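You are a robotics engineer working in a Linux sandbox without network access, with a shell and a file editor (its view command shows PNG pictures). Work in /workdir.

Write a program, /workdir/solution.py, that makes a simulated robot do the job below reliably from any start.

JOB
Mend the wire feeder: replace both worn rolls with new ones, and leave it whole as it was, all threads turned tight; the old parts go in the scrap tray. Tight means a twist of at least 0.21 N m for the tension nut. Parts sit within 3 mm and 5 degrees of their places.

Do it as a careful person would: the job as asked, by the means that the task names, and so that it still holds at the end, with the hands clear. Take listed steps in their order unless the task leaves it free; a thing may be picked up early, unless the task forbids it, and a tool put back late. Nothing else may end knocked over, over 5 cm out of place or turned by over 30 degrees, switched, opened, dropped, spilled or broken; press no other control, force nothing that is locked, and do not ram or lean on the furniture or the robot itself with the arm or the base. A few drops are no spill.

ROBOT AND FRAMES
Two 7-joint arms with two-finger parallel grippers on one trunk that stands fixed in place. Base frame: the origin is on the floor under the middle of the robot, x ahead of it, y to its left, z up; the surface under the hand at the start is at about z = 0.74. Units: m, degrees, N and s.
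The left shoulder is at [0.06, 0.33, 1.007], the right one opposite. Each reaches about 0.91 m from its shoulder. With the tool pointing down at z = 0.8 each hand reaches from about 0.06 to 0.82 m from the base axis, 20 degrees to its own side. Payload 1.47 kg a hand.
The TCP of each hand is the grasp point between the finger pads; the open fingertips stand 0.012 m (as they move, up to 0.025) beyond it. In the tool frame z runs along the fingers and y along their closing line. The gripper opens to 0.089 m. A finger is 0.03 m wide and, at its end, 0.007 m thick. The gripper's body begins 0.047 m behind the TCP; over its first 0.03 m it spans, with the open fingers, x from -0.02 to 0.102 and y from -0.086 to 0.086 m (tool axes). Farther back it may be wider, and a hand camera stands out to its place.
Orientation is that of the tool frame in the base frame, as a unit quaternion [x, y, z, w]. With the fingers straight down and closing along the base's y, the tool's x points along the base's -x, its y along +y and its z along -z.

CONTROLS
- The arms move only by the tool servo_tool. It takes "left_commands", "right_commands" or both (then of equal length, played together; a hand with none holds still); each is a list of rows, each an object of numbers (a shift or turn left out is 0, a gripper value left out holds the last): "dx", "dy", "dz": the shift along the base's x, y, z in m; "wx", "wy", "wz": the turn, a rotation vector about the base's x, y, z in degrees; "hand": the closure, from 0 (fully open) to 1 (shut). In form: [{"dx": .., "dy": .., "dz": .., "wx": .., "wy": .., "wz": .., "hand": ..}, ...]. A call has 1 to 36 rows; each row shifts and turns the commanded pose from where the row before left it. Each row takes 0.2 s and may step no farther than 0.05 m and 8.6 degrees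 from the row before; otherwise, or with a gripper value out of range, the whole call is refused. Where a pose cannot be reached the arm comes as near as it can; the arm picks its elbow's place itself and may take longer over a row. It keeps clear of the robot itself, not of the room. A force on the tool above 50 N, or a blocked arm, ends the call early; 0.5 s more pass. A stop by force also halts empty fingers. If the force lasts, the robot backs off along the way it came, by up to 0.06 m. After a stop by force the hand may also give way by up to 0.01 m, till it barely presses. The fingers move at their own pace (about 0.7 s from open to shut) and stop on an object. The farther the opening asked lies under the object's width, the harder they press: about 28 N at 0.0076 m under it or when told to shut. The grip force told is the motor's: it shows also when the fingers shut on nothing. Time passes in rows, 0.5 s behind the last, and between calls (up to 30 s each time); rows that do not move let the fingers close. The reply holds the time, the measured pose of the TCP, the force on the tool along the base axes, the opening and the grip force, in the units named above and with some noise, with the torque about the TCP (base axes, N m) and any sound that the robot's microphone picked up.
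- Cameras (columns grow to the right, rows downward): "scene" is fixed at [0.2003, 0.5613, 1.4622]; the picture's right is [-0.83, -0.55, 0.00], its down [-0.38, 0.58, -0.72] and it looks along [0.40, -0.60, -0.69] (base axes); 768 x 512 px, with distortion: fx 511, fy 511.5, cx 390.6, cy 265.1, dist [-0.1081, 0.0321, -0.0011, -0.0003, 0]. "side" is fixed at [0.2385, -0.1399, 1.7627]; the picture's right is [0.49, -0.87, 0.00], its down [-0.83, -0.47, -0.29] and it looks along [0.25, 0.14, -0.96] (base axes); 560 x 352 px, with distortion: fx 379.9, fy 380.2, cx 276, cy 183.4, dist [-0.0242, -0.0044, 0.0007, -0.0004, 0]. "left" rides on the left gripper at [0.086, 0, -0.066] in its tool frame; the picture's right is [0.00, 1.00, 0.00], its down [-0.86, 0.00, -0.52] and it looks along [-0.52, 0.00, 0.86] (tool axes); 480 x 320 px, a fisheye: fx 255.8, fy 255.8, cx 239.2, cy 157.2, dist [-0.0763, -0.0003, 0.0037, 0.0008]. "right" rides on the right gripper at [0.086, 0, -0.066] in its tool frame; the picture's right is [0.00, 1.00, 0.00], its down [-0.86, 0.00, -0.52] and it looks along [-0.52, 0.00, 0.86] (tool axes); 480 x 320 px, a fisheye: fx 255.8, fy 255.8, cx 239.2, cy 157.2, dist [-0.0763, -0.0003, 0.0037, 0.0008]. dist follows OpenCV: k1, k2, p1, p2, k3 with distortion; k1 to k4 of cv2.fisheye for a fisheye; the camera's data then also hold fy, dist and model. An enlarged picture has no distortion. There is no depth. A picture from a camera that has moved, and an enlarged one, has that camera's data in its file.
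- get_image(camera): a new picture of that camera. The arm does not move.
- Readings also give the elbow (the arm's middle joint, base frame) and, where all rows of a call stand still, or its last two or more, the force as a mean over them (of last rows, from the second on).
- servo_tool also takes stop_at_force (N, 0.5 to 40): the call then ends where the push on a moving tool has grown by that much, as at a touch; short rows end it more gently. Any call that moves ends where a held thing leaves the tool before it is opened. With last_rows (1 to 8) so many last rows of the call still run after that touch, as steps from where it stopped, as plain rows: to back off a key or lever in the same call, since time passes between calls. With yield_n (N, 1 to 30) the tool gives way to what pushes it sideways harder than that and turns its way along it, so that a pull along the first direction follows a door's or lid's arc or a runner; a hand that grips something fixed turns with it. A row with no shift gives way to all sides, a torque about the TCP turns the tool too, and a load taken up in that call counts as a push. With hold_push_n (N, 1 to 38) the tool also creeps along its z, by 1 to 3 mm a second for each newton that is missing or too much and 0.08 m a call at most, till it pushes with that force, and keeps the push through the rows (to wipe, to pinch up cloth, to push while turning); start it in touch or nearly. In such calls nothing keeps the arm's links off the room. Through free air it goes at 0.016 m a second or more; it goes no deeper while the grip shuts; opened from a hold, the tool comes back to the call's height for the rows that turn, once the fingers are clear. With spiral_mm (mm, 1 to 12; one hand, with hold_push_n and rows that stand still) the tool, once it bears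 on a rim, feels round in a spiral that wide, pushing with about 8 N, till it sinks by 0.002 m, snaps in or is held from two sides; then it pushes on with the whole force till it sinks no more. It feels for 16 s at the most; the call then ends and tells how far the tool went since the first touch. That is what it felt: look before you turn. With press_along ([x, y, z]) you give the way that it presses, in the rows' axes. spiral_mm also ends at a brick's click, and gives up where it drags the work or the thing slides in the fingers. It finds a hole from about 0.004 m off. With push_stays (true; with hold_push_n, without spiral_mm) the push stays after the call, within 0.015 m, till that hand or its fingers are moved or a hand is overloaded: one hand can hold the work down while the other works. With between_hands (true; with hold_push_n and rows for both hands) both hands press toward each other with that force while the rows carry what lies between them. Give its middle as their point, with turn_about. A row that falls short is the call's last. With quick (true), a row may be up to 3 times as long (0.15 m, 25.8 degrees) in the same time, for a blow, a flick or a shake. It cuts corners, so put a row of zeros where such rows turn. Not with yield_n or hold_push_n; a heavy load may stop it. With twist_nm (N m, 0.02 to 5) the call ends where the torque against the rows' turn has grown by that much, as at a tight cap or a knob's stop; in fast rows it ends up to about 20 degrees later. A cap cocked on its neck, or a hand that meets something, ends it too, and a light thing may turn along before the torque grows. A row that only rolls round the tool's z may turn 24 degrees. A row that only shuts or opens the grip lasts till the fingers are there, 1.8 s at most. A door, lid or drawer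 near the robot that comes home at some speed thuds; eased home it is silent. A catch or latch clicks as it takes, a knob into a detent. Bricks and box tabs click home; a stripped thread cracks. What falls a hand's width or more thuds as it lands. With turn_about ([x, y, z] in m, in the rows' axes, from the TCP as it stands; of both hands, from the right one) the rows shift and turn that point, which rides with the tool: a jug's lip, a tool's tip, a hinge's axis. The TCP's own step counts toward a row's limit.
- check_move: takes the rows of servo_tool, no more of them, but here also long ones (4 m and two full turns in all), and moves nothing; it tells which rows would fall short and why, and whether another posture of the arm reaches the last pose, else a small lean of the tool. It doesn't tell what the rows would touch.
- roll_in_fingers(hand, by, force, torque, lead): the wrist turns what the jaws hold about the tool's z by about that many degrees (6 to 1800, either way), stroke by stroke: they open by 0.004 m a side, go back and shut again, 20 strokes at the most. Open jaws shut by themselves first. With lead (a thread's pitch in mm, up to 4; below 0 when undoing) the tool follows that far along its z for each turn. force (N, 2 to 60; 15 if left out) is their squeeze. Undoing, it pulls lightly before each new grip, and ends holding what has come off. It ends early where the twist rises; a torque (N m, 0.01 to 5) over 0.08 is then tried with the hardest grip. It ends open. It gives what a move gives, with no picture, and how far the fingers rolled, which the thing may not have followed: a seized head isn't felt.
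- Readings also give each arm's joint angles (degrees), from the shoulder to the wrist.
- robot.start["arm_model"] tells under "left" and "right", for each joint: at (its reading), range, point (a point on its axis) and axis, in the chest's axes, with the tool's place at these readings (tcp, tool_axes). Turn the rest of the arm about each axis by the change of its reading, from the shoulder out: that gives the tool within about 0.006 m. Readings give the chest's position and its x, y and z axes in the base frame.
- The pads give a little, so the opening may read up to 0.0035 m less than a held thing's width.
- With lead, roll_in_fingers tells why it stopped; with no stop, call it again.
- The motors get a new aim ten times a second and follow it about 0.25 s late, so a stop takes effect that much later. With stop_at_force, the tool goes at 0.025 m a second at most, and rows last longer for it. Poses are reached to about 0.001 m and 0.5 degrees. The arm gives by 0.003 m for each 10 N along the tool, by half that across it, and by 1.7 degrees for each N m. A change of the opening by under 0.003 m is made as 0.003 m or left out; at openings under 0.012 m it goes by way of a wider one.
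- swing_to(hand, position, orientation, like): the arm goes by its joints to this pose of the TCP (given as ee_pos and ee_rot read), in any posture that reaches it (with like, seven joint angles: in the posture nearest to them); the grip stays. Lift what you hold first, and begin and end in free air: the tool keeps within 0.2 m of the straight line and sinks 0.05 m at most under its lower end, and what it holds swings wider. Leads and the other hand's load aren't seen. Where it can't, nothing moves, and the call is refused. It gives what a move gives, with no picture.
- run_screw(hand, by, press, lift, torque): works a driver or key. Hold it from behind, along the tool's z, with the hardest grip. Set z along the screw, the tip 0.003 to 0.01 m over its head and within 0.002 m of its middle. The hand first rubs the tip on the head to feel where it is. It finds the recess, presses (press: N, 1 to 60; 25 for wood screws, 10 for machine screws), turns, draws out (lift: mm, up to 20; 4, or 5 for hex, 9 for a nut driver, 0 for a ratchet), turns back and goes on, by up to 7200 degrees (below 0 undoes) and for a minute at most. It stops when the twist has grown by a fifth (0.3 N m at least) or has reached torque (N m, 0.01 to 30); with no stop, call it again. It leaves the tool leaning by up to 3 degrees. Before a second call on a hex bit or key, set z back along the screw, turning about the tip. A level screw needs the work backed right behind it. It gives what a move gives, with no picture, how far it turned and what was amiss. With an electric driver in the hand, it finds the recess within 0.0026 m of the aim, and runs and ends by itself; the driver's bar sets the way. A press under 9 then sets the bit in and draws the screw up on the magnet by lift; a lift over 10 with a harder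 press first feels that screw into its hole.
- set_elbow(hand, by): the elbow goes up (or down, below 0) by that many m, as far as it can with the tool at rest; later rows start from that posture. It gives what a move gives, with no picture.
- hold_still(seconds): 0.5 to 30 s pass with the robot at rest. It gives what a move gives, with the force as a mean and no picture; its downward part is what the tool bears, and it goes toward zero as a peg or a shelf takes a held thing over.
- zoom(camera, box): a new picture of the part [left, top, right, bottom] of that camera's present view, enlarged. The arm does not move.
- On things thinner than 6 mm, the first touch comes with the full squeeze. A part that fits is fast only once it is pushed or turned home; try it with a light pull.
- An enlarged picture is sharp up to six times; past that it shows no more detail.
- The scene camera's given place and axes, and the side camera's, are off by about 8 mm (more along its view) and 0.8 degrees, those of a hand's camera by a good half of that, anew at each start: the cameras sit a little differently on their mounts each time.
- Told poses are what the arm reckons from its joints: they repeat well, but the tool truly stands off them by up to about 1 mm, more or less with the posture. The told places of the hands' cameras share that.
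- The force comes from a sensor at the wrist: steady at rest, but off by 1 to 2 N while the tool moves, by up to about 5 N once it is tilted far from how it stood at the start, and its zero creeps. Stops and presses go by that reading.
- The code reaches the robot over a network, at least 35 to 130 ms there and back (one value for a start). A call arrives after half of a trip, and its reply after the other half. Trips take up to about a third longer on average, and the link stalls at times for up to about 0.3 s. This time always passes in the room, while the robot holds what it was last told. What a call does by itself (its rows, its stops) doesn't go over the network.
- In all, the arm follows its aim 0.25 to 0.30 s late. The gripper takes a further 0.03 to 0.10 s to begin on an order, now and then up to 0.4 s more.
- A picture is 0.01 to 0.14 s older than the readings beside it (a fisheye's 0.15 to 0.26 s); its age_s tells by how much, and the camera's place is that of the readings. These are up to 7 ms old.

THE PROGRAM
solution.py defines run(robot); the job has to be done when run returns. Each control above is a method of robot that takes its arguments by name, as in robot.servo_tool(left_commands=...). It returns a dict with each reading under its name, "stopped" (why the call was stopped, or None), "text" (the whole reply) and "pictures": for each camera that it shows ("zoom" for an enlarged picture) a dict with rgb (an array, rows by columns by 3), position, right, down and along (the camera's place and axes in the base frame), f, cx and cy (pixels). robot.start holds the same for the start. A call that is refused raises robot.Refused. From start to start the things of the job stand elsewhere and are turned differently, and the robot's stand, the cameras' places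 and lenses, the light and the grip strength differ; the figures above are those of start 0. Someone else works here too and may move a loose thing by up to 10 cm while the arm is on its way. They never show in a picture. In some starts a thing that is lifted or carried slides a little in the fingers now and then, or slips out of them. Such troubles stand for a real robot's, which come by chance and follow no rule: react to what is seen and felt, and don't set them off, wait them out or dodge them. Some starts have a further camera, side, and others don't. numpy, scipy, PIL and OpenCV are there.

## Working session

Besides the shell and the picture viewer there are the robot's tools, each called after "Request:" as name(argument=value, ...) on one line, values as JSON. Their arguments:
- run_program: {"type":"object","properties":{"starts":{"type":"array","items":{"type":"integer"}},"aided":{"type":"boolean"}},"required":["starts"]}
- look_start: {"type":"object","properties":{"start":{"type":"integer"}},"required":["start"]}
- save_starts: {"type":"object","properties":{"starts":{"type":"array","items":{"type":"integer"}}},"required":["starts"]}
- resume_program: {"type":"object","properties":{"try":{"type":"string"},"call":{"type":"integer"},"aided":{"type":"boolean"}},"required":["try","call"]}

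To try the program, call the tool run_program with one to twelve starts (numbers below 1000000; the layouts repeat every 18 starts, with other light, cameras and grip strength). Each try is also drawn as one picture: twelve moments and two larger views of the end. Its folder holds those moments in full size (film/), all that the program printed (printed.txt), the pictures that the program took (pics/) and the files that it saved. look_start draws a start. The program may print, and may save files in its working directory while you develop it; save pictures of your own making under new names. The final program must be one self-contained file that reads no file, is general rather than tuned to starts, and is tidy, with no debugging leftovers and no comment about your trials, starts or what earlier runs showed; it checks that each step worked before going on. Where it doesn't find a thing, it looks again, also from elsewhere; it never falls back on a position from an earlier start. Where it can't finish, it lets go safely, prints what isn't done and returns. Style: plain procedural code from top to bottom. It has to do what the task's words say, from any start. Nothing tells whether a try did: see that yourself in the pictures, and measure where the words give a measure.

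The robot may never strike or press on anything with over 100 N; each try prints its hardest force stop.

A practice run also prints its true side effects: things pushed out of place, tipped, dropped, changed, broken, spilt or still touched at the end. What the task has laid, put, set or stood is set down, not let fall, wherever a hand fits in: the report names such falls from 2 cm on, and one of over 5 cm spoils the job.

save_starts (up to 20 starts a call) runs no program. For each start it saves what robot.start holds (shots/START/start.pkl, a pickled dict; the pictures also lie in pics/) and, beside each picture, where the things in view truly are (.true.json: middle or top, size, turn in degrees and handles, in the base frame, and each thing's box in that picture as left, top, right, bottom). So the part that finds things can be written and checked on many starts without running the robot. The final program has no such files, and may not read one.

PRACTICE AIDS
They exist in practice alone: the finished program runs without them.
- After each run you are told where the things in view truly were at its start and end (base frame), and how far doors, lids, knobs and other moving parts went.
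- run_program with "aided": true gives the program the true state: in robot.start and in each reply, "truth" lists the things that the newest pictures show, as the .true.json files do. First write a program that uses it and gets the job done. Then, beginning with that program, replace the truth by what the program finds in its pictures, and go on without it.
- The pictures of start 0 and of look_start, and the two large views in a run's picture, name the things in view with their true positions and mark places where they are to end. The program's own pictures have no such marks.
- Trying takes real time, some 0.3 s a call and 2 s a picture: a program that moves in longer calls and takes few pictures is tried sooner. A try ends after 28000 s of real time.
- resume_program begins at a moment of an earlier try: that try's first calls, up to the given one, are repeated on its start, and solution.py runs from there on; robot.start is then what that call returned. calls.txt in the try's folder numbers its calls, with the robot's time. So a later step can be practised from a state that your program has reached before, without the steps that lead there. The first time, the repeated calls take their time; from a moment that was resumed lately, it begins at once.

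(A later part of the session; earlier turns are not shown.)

Request:
run_program(starts=[114,106,111,112,113,115,116,117,118,119,121,132])

```text
start 114: the program ran to its end; ended at 1477 s after 1027 calls; force stops 0; side effects: none; picture: runs/026_start114/film.png
truly, at the start (base frame, m): new roll middle [0.546, -0.096, 0.747], turned -6.0 degrees; new roll middle [0.597, 0.15, 0.747], turned -35.0 degrees; pressure bridge middle [0.681, 0.0, 0.821], turned -90.0 degrees; roll cap middle [0.665, 0.04, 0.817], turned -90.0 degrees; roll cap middle [0.665, -0.04, 0.817], turned -90.0 degrees; tension nut middle [0.657, 0.092, 0.844], turned -90.0 degrees; tension nut middle [0.657, -0.092, 0.844], turned -90.0 degrees; worn roll middle [0.665, 0.04, 0.801], turned -90.0 degrees; worn roll middle [0.665, -0.04, 0.801], turned -90.0 degrees; scrap top [0.774, -0.271, 0.744], turned -69.0 degrees
truly, at the end (base frame, m): new roll middle [0.664, 0.04, 0.801], turned -150.0 degrees; new roll middle [0.665, -0.04, 0.801], turned -30.0 degrees; pressure bridge middle [0.681, 0.0, 0.821], turned -90.0 degrees; roll cap middle [0.665, 0.04, 0.817], turned 165.0 degrees; roll cap middle [0.665, -0.04, 0.817], turned 15.0 degrees; tension nut middle [0.657, 0.092, 0.844], turned -108.0 degrees; tension nut middle [0.657, -0.092, 0.844], turned -145.0 degrees; worn roll middle [0.762, -0.241, 0.751], turned 111.0 degrees; worn roll middle [0.784, -0.3, 0.751], turned 112.0 degrees; scrap top [0.774, -0.271, 0.744], turned -69.0 degrees
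Both rolls are replaced, the feeder is whole and its nuts are tight.

start 106: the program ran to its end; ended at 1372 s after 980 calls; force stops 0; side effects: none; picture: runs/026_start106/film.png
truly, at the start (base frame, m): new roll middle [0.446, 0.006, 0.747], turned -51.0 degrees; new roll middle [0.528, 0.063, 0.747], turned -14.0 degrees; pressure bridge middle [0.631, -0.1, 0.821], turned -90.0 degrees; roll cap middle [0.615, -0.06, 0.817], turned -90.0 degrees; roll cap middle [0.615, -0.14, 0.817], turned -90.0 degrees; tension nut middle [0.607, -0.008, 0.844], turned -90.0 degrees; tension nut middle [0.607, -0.192, 0.844], turned -90.0 degrees; worn roll middle [0.615, -0.06, 0.801], turned -90.0 degrees; worn roll middle [0.615, -0.14, 0.801], turned -90.0 degrees; scrap top [0.671, -0.387, 0.744], turned -69.0 degrees; scrap tray middle [0.671, -0.387, 0.757], turned -69.0 degrees
truly, at the end (base frame, m): new roll middle [0.616, -0.06, 0.801], turned 90.0 degrees; new roll middle [0.615, -0.14, 0.801], turned -30.0 degrees; pressure bridge middle [0.631, -0.1, 0.821], turned -90.0 degrees; roll cap middle [0.615, -0.06, 0.817], turned 105.0 degrees; roll cap middle [0.615, -0.14, 0.817], turned -57.0 degrees; tension nut middle [0.607, -0.008, 0.844], turned 80.0 degrees; tension nut middle [0.607, -0.192, 0.844], turned -111.0 degrees; worn roll middle [0.658, -0.358, 0.751], turned -66.0 degrees; worn roll middle [0.679, -0.415, 0.751], turned 105.0 degrees; scrap top [0.671, -0.387, 0.744], turned -69.0 degrees
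Both rolls are replaced, the feeder is whole and its nuts are tight.

start 111: the program ran to its end; ended at 1418 s after 1011 calls; force stops 0; side effects: none; picture: runs/026_start111/film.png
truly, at the start (base frame, m): new roll middle [0.557, 0.308, 0.747], turned 132.0 degrees; new roll middle [0.465, 0.123, 0.747], turned -134.0 degrees; pressure bridge middle [0.581, 0.0, 0.821], turned -90.0 degrees; roll cap middle [0.565, 0.04, 0.817], turned -90.0 degrees; roll cap middle [0.565, -0.04, 0.817], turned -90.0 degrees; tension nut middle [0.557, 0.092, 0.844], turned -90.0 degrees; tension nut middle [0.557, -0.092, 0.844], turned -90.0 degrees; worn roll middle [0.565, 0.04, 0.801], turned -90.0 degrees; worn roll middle [0.565, -0.04, 0.801], turned -90.0 degrees; scrap top [0.609, -0.242, 0.744], turned -117.0 degrees; scrap tray middle [0.609, -0.242, 0.757], turned -117.0 degrees
truly, at the end (base frame, m): new roll middle [0.565, -0.04, 0.801], turned 150.0 degrees; new roll middle [0.565, 0.04, 0.801], turned 150.0 degrees; pressure bridge middle [0.581, 0.0, 0.821], turned -90.0 degrees; roll cap middle [0.565, 0.04, 0.817], turned -60.0 degrees; roll cap middle [0.565, -0.04, 0.817], turned 0.0 degrees; tension nut middle [0.557, 0.092, 0.844], turned 146.0 degrees; tension nut middle [0.557, -0.092, 0.844], turned 95.0 degrees; worn roll middle [0.592, -0.27, 0.751], turned 63.0 degrees; worn roll middle [0.62, -0.216, 0.751], turned -117.0 degrees; scrap top [0.609, -0.242, 0.744], turned -117.0 degrees
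Both rolls are replaced, the feeder is whole and its nuts are tight.

start 112: the program ran to its end; ended at 1433 s after 1031 calls; force stops 0; side effects: none; picture: runs/026_start112/film.png
truly, at the start (base frame, m): new roll middle [0.649, 0.323, 0.747], turned -13.0 degrees; new roll middle [0.533, 0.384, 0.747], turned 6.0 degrees; pressure bridge middle [0.531, 0.05, 0.821], turned -90.0 degrees; roll cap middle [0.515, 0.09, 0.817], turned -90.0 degrees; roll cap middle [0.515, 0.01, 0.817], turned -90.0 degrees; tension nut middle [0.507, 0.142, 0.844], turned -90.0 degrees; tension nut middle [0.507, -0.042, 0.844], turned -90.0 degrees; worn roll middle [0.515, 0.09, 0.801], turned -90.0 degrees; worn roll middle [0.515, 0.01, 0.801], turned -90.0 degrees; scrap top [0.595, -0.201, 0.744], turned -82.0 degrees; scrap tray middle [0.595, -0.201, 0.757], turned -82.0 degrees
truly, at the end (base frame, m): new roll middle [0.516, 0.01, 0.801], turned 150.0 degrees; new roll middle [0.515, 0.09, 0.801], turned -151.0 degrees; pressure bridge middle [0.532, 0.05, 0.821], turned -90.0 degrees; roll cap middle [0.515, 0.09, 0.817], turned 75.0 degrees; roll cap middle [0.515, 0.01, 0.817], turned 105.0 degrees; tension nut middle [0.507, 0.142, 0.844], turned 64.0 degrees; tension nut middle [0.507, -0.042, 0.844], turned 176.0 degrees; worn roll middle [0.588, -0.173, 0.751], turned -82.0 degrees; worn roll middle [0.6, -0.234, 0.751], turned -82.0 degrees; scrap top [0.595, -0.201, 0.744], turned -82.0 degrees
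Both rolls are replaced, the feeder is whole and its nuts are tight.

start 113: the program ran to its end; ended at 1514 s after 1060 calls; force stops 0; side effects: none; picture: runs/026_start113/film.png
truly, at the start (base frame, m): new roll middle [0.522, 0.265, 0.747], turned -171.0 degrees; new roll middle [0.674, 0.135, 0.747], turned -163.0 degrees; pressure bridge middle [0.581, 0.0, 0.821], turned -90.0 degrees; roll cap middle [0.565, 0.04, 0.817], turned -90.0 degrees; roll cap middle [0.565, -0.04, 0.817], turned -90.0 degrees; tension nut middle [0.557, 0.092, 0.844], turned -90.0 degrees; tension nut middle [0.557, -0.092, 0.844], turned -90.0 degrees; worn roll middle [0.565, 0.04, 0.801], turned -90.0 degrees; worn roll middle [0.565, -0.04, 0.801], turned -90.0 degrees; scrap top [0.546, -0.282, 0.744], turned -65.0 degrees; scrap tray middle [0.546, -0.282, 0.757], turned -65.0 degrees
truly, at the end (base frame, m): new roll middle [0.565, 0.041, 0.801], turned 150.0 degrees; new roll middle [0.565, -0.04, 0.801], turned -90.0 degrees; pressure bridge middle [0.581, 0.0, 0.821], turned -90.0 degrees; roll cap middle [0.565, 0.04, 0.817], turned 0.0 degrees; roll cap middle [0.565, -0.04, 0.817], turned 90.0 degrees; tension nut middle [0.557, 0.092, 0.844], turned 144.0 degrees; tension nut middle [0.557, -0.092, 0.844], turned 126.0 degrees; worn roll middle [0.531, -0.255, 0.751], turned -66.0 degrees; worn roll middle [0.556, -0.309, 0.751], turned -65.0 degrees; scrap top [0.546, -0.282, 0.744], turned -65.0 degrees; scrap tray middle [0.546, -0.282, 0.757], turned -65.0 degrees
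Both rolls are replaced, the feeder is whole and its nuts are tight.

start 115: the program ran to its end; ended at 1433 s after 1035 calls; force stops 0; side effects: none; picture: runs/026_start115/film.png
truly, at the start (base frame, m): new roll middle [0.662, 0.389, 0.747], turned -57.0 degrees; new roll middle [0.626, 0.269, 0.747], turned -134.0 degrees; pressure bridge middle [0.631, 0.05, 0.821], turned -90.0 degrees; roll cap middle [0.615, 0.09, 0.817], turned -90.0 degrees; roll cap middle [0.615, 0.01, 0.817], turned -90.0 degrees; tension nut middle [0.607, 0.142, 0.844], turned -90.0 degrees; tension nut middle [0.607, -0.042, 0.844], turned -90.0 degrees; worn roll middle [0.615, 0.09, 0.801], turned -90.0 degrees; worn roll middle [0.615, 0.01, 0.801], turned -90.0 degrees; scrap top [0.723, -0.207, 0.744], turned -121.0 degrees
truly, at the end (base frame, m): new roll middle [0.615, 0.01, 0.801], turned -30.0 degrees; new roll middle [0.615, 0.09, 0.801], turned 90.0 degrees; pressure bridge middle [0.631, 0.05, 0.821], turned -90.0 degrees; roll cap middle [0.615, 0.09, 0.817], turned -30.0 degrees; roll cap middle [0.615, 0.01, 0.817], turned 90.0 degrees; tension nut middle [0.607, 0.142, 0.844], turned -76.0 degrees; tension nut middle [0.607, -0.042, 0.844], turned -117.0 degrees; worn roll middle [0.707, -0.233, 0.751], turned 59.0 degrees; worn roll middle [0.737, -0.183, 0.751], turned 64.0 degrees; scrap top [0.723, -0.207, 0.744], turned -121.0 degrees
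Trying again: the left new roll slipped out of the fingers.
Both rolls are replaced, the feeder is whole and its nuts are tight.

start 116: the program ran to its end; ended at 1428 s after 1020 calls; force stops 0; side effects: none; picture: runs/026_start116/film.png
truly, at the start (base frame, m): new roll middle [0.584, 0.122, 0.747], turned -117.0 degrees; new roll middle [0.554, 0.205, 0.747], turned -29.0 degrees; pressure bridge middle [0.531, -0.1, 0.821], turned -90.0 degrees; tension nut middle [0.507, -0.008, 0.844], turned -90.0 degrees; tension nut middle [0.507, -0.192, 0.844], turned -90.0 degrees; worn roll middle [0.515, -0.06, 0.801], turned -90.0 degrees; worn roll middle [0.515, -0.14, 0.801], turned -90.0 degrees; scrap top [0.568, -0.323, 0.744], turned -79.0 degrees; scrap tray middle [0.568, -0.323, 0.757], turned -79.0 degrees
truly, at the end (base frame, m): new roll middle [0.515, -0.06, 0.801], turned -90.0 degrees; new roll middle [0.515, -0.14, 0.801], turned -150.0 degrees; pressure bridge middle [0.531, -0.1, 0.821], turned -90.0 degrees; roll cap middle [0.515, -0.06, 0.817], turned -90.0 degrees; roll cap middle [0.515, -0.14, 0.817], turned 12.0 degrees; tension nut middle [0.507, -0.008, 0.844], turned 156.0 degrees; tension nut middle [0.507, -0.192, 0.844], turned 81.0 degrees; worn roll middle [0.559, -0.295, 0.751], turned 101.0 degrees; worn roll middle [0.571, -0.354, 0.751], turned -79.0 degrees; scrap top [0.568, -0.323, 0.744], turned -79.0 degrees; scrap tray middle [0.568, -0.323, 0.757], turned -79.0 degrees
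Trying again: the pressure bridge slipped out of the fingers.
Both rolls are replaced, the feeder is whole and its nuts are tight.

start 117: the program ran to its end; ended at 1033 s after 745 calls; force stops 0; side effects: none; picture: runs/026_start117/film.png
truly, at the start (base frame, m): new roll middle [0.516, 0.338, 0.747], turned -178.0 degrees; new roll middle [0.652, 0.286, 0.747], turned 25.0 degrees; pressure bridge middle [0.581, 0.05, 0.821], turned -90.0 degrees; roll cap middle [0.565, 0.09, 0.817], turned -90.0 degrees; roll cap middle [0.565, 0.01, 0.817], turned -90.0 degrees; tension nut middle [0.557, 0.142, 0.844], turned -90.0 degrees; tension nut middle [0.557, -0.042, 0.844], turned -90.0 degrees; worn roll middle [0.565, 0.09, 0.801], turned -90.0 degrees; worn roll middle [0.565, 0.01, 0.801], turned -90.0 degrees; scrap top [0.659, -0.199, 0.744], turned -101.0 degrees
truly, at the end (base frame, m): new roll middle [0.565, 0.09, 0.801], turned -150.0 degrees; new roll middle [0.565, 0.011, 0.801], turned 30.0 degrees; pressure bridge middle [0.401, 0.051, 0.775], turned -90.0 degrees; roll cap middle [0.571, 0.085, 0.823], turned 88.0 degrees; roll cap middle [0.38, -0.191, 0.748], turned 165.0 degrees; tension nut middle [0.562, 0.249, 0.749], turned -135.0 degrees; tension nut middle [0.541, -0.15, 0.749], turned 128.0 degrees; worn roll middle [0.65, -0.228, 0.751], turned -100.0 degrees; worn roll middle [0.662, -0.17, 0.751], turned 80.0 degrees; scrap top [0.659, -0.199, 0.744], turned -101.0 degrees
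Trying again: the left cap doesn't sit right.
Trying again: the left cap isn't where it was.
Trying again: there is no room to grip the left cap.
Trying again: there is no room to grip the left cap.
Trying again: the left cap doesn't come free.
Trying again: there is no room to grip the left cap.
Stopped: the step failed again and again. Not done: push the left cap home; push the right cap home; put the bridge back; put the left nut back; put the right nut back; tighten the left nut; tighten the right nut; see that the left worn roll lies in the tray; see that the right worn roll lies in the tray.

start 118: the program ran to its end; ended at 1439 s after 1024 calls; force stops 0; side effects: none; picture: runs/026_start118/film.png
truly, at the start (base frame, m): new roll middle [0.673, 0.035, 0.747], turned 159.0 degrees; new roll middle [0.576, 0.318, 0.747], turned -159.0 degrees; pressure bridge middle [0.581, 0.1, 0.821], turned -90.0 degrees; roll cap middle [0.565, 0.14, 0.817], turned -90.0 degrees; roll cap middle [0.565, 0.06, 0.817], turned -90.0 degrees; tension nut middle [0.557, 0.192, 0.844], turned -90.0 degrees; tension nut middle [0.557, 0.008, 0.844], turned -90.0 degrees; worn roll middle [0.565, 0.14, 0.801], turned -90.0 degrees; worn roll middle [0.565, 0.06, 0.801], turned -90.0 degrees; scrap top [0.552, -0.16, 0.744], turned -57.0 degrees; scrap tray middle [0.552, -0.16, 0.757], turned -57.0 degrees
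truly, at the end (base frame, m): new roll middle [0.565, 0.14, 0.801], turned -90.0 degrees; new roll middle [0.565, 0.06, 0.801], turned 30.0 degrees; pressure bridge middle [0.581, 0.1, 0.821], turned -90.0 degrees; roll cap middle [0.565, 0.14, 0.817], turned -150.0 degrees; roll cap middle [0.565, 0.06, 0.817], turned 0.0 degrees; tension nut middle [0.557, 0.192, 0.844], turned -109.0 degrees; tension nut middle [0.557, 0.008, 0.844], turned 154.0 degrees; worn roll middle [0.536, -0.137, 0.751], turned -57.0 degrees; worn roll middle [0.566, -0.185, 0.751], turned -58.0 degrees; scrap top [0.552, -0.16, 0.744], turned -57.0 degrees
Both rolls are replaced, the feeder is whole and its nuts are tight.

start 119: the program ran to its end; ended at 1393 s after 1324 calls; force stops 0; side effects: none; picture: runs/026_start119/film.png
truly, at the start (base frame, m): new roll middle [0.658, 0.341, 0.747], turned 51.0 degrees; new roll middle [0.433, 0.252, 0.747], turned 137.0 degrees; pressure bridge middle [0.531, 0.05, 0.821], turned -90.0 degrees; roll cap middle [0.515, 0.09, 0.817], turned -90.0 degrees; roll cap middle [0.515, 0.01, 0.817], turned -90.0 degrees; tension nut middle [0.507, 0.142, 0.844], turned -90.0 degrees; tension nut middle [0.507, -0.042, 0.844], turned -90.0 degrees; worn roll middle [0.515, 0.09, 0.801], turned -90.0 degrees; worn roll middle [0.515, 0.01, 0.801], turned -90.0 degrees; scrap top [0.515, -0.233, 0.744], turned -112.0 degrees; scrap tray middle [0.515, -0.233, 0.757], turned -112.0 degrees
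truly, at the end (base frame, m): new roll middle [0.515, 0.01, 0.801], turned 31.0 degrees; new roll middle [0.515, 0.09, 0.801], turned -30.0 degrees; pressure bridge middle [0.531, 0.05, 0.821], turned -90.0 degrees; roll cap middle [0.515, 0.09, 0.817], turned 0.0 degrees; roll cap middle [0.515, 0.01, 0.817], turned -76.0 degrees; tension nut middle [0.416, 0.14, 0.752], turned 125.0 degrees; tension nut middle [0.391, -0.051, 0.749], turned 107.0 degrees; worn roll middle [0.502, -0.262, 0.751], turned 68.0 degrees; worn roll middle [0.524, -0.206, 0.751], turned 68.0 degrees; scrap top [0.515, -0.233, 0.744], turned -112.0 degrees; scrap tray middle [0.515, -0.233, 0.757], turned -112.0 degrees
Trying again: the left nut slipped out of the fingers.
Trying again: the left nut isn't where it was.
Trying again: the left nut isn't where it was.
Trying again: the left nut isn't where it was.
Trying again: the left nut isn't where it was.
Trying again: the left nut isn't where it was.
Trying again: the left nut isn't where it was.
Stopped: the step failed again and again. Not done: put the left nut back; put the right nut back; tighten the left nut; tighten the right nut; see that the left worn roll lies in the tray; see that the right worn roll lies in the tray.

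start 121: the program ran to its end; ended at 1481 s after 1042 calls; force stops 0; side effects: none; picture: runs/026_start121/film.png
truly, at the start (base frame, m): new roll middle [0.512, 0.291, 0.747], turned -28.0 degrees; new roll middle [0.484, 0.174, 0.747], turned -179.0 degrees; pressure bridge middle [0.531, 0.0, 0.821], turned -90.0 degrees; tension nut middle [0.507, 0.092, 0.844], turned -90.0 degrees; tension nut middle [0.507, -0.092, 0.844], turned -90.0 degrees; worn roll middle [0.515, 0.04, 0.801], turned -90.0 degrees; worn roll middle [0.515, -0.04, 0.801], turned -90.0 degrees; scrap top [0.502, -0.281, 0.744], turned -94.0 degrees; scrap tray middle [0.502, -0.281, 0.757], turned -94.0 degrees
truly, at the end (base frame, m): new roll middle [0.515, -0.04, 0.801], turned -30.0 degrees; new roll middle [0.515, 0.04, 0.801], turned 150.0 degrees; pressure bridge middle [0.531, 0.0, 0.821], turned -90.0 degrees; roll cap middle [0.515, 0.04, 0.817], turned 90.0 degrees; roll cap middle [0.515, -0.04, 0.817], turned 0.0 degrees; tension nut middle [0.507, 0.092, 0.844], turned 156.0 degrees; tension nut middle [0.507, -0.092, 0.844], turned 127.0 degrees; worn roll middle [0.5, -0.313, 0.751], turned 86.0 degrees; worn roll middle [0.505, -0.254, 0.751], turned -94.0 degrees; scrap top [0.502, -0.281, 0.744], turned -94.0 degrees; scrap tray middle [0.502, -0.281, 0.757], turned -94.0 degrees
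Both rolls are replaced, the feeder is whole and its nuts are tight.

start 132: the program ran to its end; ended at 1474 s after 1026 calls; force stops 0; side effects: none; picture: runs/026_start132/film.png
truly, at the start (base frame, m): new roll middle [0.546, -0.096, 0.747], turned -6.0 degrees; new roll middle [0.597, 0.15, 0.747], turned -35.0 degrees; pressure bridge middle [0.681, 0.0, 0.821], turned -90.0 degrees; roll cap middle [0.665, 0.04, 0.817], turned -90.0 degrees; roll cap middle [0.665, -0.04, 0.817], turned -90.0 degrees; tension nut middle [0.657, 0.092, 0.844], turned -90.0 degrees; tension nut middle [0.657, -0.092, 0.844], turned -90.0 degrees; worn roll middle [0.665, 0.04, 0.801], turned -90.0 degrees; worn roll middle [0.665, -0.04, 0.801], turned -90.0 degrees; scrap top [0.774, -0.271, 0.744], turned -69.0 degrees
truly, at the end (base frame, m): new roll middle [0.665, 0.04, 0.801], turned 29.0 degrees; new roll middle [0.665, -0.04, 0.801], turned -30.0 degrees; pressure bridge middle [0.681, 0.0, 0.821], turned -90.0 degrees; roll cap middle [0.665, 0.04, 0.817], turned 90.0 degrees; roll cap middle [0.665, -0.04, 0.817], turned 90.0 degrees; tension nut middle [0.657, 0.092, 0.844], turned -72.0 degrees; tension nut middle [0.657, -0.092, 0.844], turned -158.0 degrees; worn roll middle [0.762, -0.243, 0.751], turned 111.0 degrees; worn roll middle [0.783, -0.3, 0.751], turned 113.0 degrees; scrap top [0.774, -0.271, 0.744], turned -69.0 degrees
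Trying again: the left nut isn't where it was.
Both rolls are replaced, the feeder is whole and its nuts are tight.
```

```bash
cd /workdir; sed -n '/fit_cap left/,$p' runs/026_start117/log.txt | grep -v "q0\.[0-6]\|drift" | sed 's/  */ /g; s/stopped in row/row/; s/: the force on the tool change.\?//' | head -70 | cut -c1-150; echo; sed -n '/start_nut left/,$p' runs/026_start119/log.txt | grep -v "q0\.[0-4]\|drift" | sed 's/  */ /g' | head -30 | cut -c1-150; grep -h SLIP runs/026*/log.txt
```

```text
876 > persist ===== fit_cap left cap call 608
876 > take left cap left 0 0
893 m086 left cap q1.71 [ 0.4605 -0.192 0.7575 -0.3242 0. 0. ] d [ 0.1 -1.6 0.5 0. 0. 0. ]
897 m087 left cap q1.53 [ 0.4612 -0.1919 0.757 -0.3242 0. 0. ] d [ 0.4 0.2 -0. 0. 0. 0. ]
901 < take True [-0. -0. 0.0126] 0.018
917 m088 left cap q1.47 [ 0.5648 0.0884 0.8457 179.6562 0. 0. ] d [ 0.4 -0.2 0.3 0. 0. 0. ]
917 < check_grip [-0.0001 0.0002 0.0132] 0. 0.018
921 call 637 row 8 (left hand) [] [0.5654 0.0886 0.8483] [ 0.5 -0.2 0.5]
922 feel [0.5662 0.0887 0.8482] [-0.3 -0.5 2.5]
923 feel [0.5641 0.0899 0.8475] [ 0.2 -0.2 1.4]
923 feel [0.5641 0.0899 0.8475] [ 0. -0.1 0.3]
924 feel [0.5635 0.0903 0.8477] [ 0.6 -0.3 0.1]
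927 < slide_on left cap [ -0.0016 0.001 0.0008 -179.656 0. 0. ]
932 call 648 ['heard: snap'] [0.5636 0.0897 0.8381] [-4. 1.3 11. ]
933 > let_go left cap [0.5647 0.0887 0.825 0. 0. 0. ] tcp [0.5636 0.0897 0.8381] held at [ 0.5635 0.0895 0.8249 -179.6562 0. 0. ]
936 m089 left cap q1.39 [0.5668 0.0894 0.8283 0. 0. 0. ] d [2.1 0.7 3.3 0. 0. 0. ]
936 > recover left cap
940 > search left cap
952 m090 left cap q0.90 [0.6046 0.0895 0.7559 0. 0. 0. ] d [ 3.3 1.6 -2.1 0. 0. 0. ]
952 m091 left cap q0.73 [ 0.5945 -0.0116 0.7575 0. 0. 0. ] d [ 2.2 0.9 -0.5 0. 0. 0. ]
952 m094 left cap q1.07 [0.5585 0.0139 0.8228 0. 0. 0. ] d [-3.7 4. -2.2 0. 0. 0. ]
952 < search True [0.5576 0.0146 0.825 0. 0. 0. ]
952 > take left cap left 0 150
966 m095 left cap q0.90 [0.5649 0.0096 0.8244 0. 0. 0. ] d [ 7.4 -5. -0.6 0. 0. 0. ]
966 ! take the left cap isn't where it was
966 ! slide_on the left cap isn't where it was
966 > recover left cap
969 > search left cap
981 m096 left cap q0.74 [0.6008 0.1132 0.755 0. 0. 0. ] d [-4.8 -2. -3. 0. 0. 0. ]
981 m097 left cap q1.00 [0.5912 0.0072 0.7577 0. 0. 0. ] d [-3.9 0.1 -0.3 0. 0. 0. ]
981 < search True [0.5916 0.0072 0.757 0. 0. 0. ]
981 ! slide_on there is no room to grip the left cap
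981 > recover left cap
981 > search left cap
984 m099 left cap q1.03 [0.5819 0.0098 0.7572 0. 0. 0. ] d [-3.7 1.1 -0.8 0. 0. 0. ]
984 < search True [0.5819 0.0098 0.757 0. 0. 0. ]
984 ! slide_on there is no room to grip the left cap
984 > recover left cap
984 > search left cap
988 m100 left cap q0.82 [0.5919 0.1138 0.7581 0. 0. 0. ] d [-0.6 0.5 0.1 0. 0. 0. ]
988 m101 left cap q0.78 [0.5844 0.0091 0.7573 0. 0. 0. ] d [-3.6 0.8 -0.7 0. 0. 0. ]
988 m104 left cap q1.86 [0.5646 0.0897 0.8256 0. 0. 0. ] d [ 0.7 -1. 0.6 0. 0. 0. ]
988 < search True [0.5649 0.0899 0.825 0. 0. 0. ]
988 > take left cap left 0 90
999 m105 left cap q1.86 [0.5646 0.0895 0.8257 0. 0. 0. ] d [-0.3 -0.5 0.7 0. 0. 0. ]
1003 m106 left cap q1.92 [0.5646 0.0899 0.826 0. 0. 0. ] d [-0. -0. 1. 0. 0. 0.]
1011 call 727 row 4 (left hand) ['heard: pop'] [0.5676 0.0895 0.8467] [-0.3 -0.2 10.8]
1013 call 728 row 3 (left hand) [] [0.5677 0.0893 0.8472] [ 0.2 -0.1 0.1]
1013 > let_go left cap [0.5646 0.091 0.825 0. 0. 0. ] tcp [0.5677 0.0893 0.8472] held at [ 0.5678 0.089 0.835 -0.1617 0. 0. ]
1015 ! take the left cap doesn't come free
1015 ! slide_on the left cap doesn't come free
1015 > recover left cap
1018 > search left cap
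1026 m107 left cap q0.96 [ 0.5895 -0.0104 0.7563 0. 0. 0. ] d [-3.5 2.2 -1.7 0. 0. 0. ]
1026 m108 left cap q1.16 [0.6107 0.0829 0.7591 0. 0. 0. ] d [-0.3 2.4 1.1 0. 0. 0. ]
1026 < search True [0.6097 0.0829 0.761 0. 0. 0. ]
1026 ! slide_on there is no room to grip the left cap
1033 END cpu 68 calls 745 bias {'left': array([0., 0., 0.]), 'right': array([0.0006745 , 0.00032739, 0. ])}

1044 > persist ===== start_nut left nut call 768
1044 > take left nut left 0 15
1061 m100 left nut q0.84 [0.4154 0.1387 0.7598 0. 0. 0. ] d [-0.4 0.3 1.8 0. 0. 0. ]
1061 ! take the left nut isn't where it was
1061 ! slide_on the left nut isn't where it was
1061 > recover left nut
1064 > search left nut
1069 m101 left nut q0.99 [0.4151 0.1387 0.7591 0. 0. 0. ] d [2.3 3.2 0.1 0. 0. 0. ]
1069 m106 left nut q0.60 [0.4187 0.0028 0.8539 0. 0. 0. ] d [-0.1 -0.7 0.9 0. 0. 0. ]
1069 m107 left nut q0.72 [0.4577 0.1254 0.8629 0. 0. 0. ] d [ 4.4 -4. 1.9 0. 0. 0. ]
1069 m108 left nut q0.59 [0.5621 0.0281 0.8612 0. 0. 0. ] d [ 2.3 -0.8 0.2 0. 0. 0. ]
1069 m110 left nut q0.61 [0.5305 0.1431 0.8082 0. 0. 0. ] d [0.7 0.2 0.2 0. 0. 0. ]
1069 m112 left nut q0.62 [0.4187 0.0028 0.8538 0. 0. 0. ] d [-0.1 -0.7 0.8 0. 0. 0. ]
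1078 m113 left nut q0.88 [0.413 0.1351 0.7599 0. 0. 0. ] d [-1.2 -0.3 0.9 0. 0. 0. ]
1078 m115 left nut q0.52 [0.5345 0.1857 0.7597 0. 0. 0. ] d [0.2 0.8 0.7 0. 0. 0. ]
1078 m118 left nut q0.64 [0.4753 0.0092 0.8536 0. 0. 0. ] d [ 1. -0.2 0.6 0. 0. 0. ]
1078 m120 left nut q0.75 [0.4731 0.0097 0.8602 0. 0. 0. ] d [ 1.8 0.2 -0.8 0. 0. 0. ]
1078 m121 left nut q0.72 [0.4137 0.1182 0.8077 0. 0. 0. ] d [-0.6 0.7 -0.3 0. 0. 0. ]
1078 m122 left nut q0.67 [0.5164 0.1573 0.8078 0. 0. 0. ] d [-1.4 0.8 -0.2 0. 0. 0. ]
1078 m124 left nut q0.64 [0.474 0.0096 0.8571 0. 0. 0. ] d [-0.3 0.2 4.1 0. 0. 0. ]
1086 m125 left nut q0.59 [0.4159 0.1401 0.7578 0. 0. 0. ] d [ 1.6 1.7 -1.2 0. 0. 0. ]
1086 m126 left nut q0.99 [0.4938 0.1443 0.7583 0. 0. 0. ] d [ 0. -3.1 -0.7 0. 0. 0. ]
1086 m132 left nut q0.54 [0.4588 0.1429 0.8592 0. 0. 0. ] d [ 1. -0. -1.8 0. 0. 0. ]
1086 m133 left nut q0.70 [0.4351 0.1371 0.8081 0. 0. 0. ] d [-3.2 -4.3 0.1 0. 0. 0. ]
1095 m137 left nut q0.72 [0.4148 0.142 0.7619 0. 0. 0. ] d [ 0.5 -0.9 2.9 0. 0. 0. ]
1095 m140 left nut q0.62 [0.5345 0.1041 0.7593 0. 0. 0. ] d [ 0.2 -1.4 0.3 0. 0. 0. ]
1095 m141 left nut q0.56 [0.3952 0.0489 0.8528 0. 0. 0. ] d [-1.1 0.4 -0.2 0. 0. 0. ]
1095 m142 left nut q0.71 [0.4997 0.1507 0.8522 0. 0. 0. ] d [-0.1 -1.2 -0.8 0. 0. 0. ]
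1095 m143 left nut q0.51 [0.3956 0.056 0.8603 0. 0. 0. ] d [-0.7 0.1 -0.7 0. 0. 0. ]
1095 m144 left nut q0.65 [0.4971 0.1541 0.8591 0. 0. 0. ] d [ 0.3 -0.9 -1.9 0. 0. 0. ]
777   SLIP 569 [0.626  0.2698 0.9036] 0.0
518   SLIP 384 [ 0.3568 -0.4285  0.9567] 0.0317
293   SLIP 239 [0.3897 0.1504 0.9058] 0.0
```

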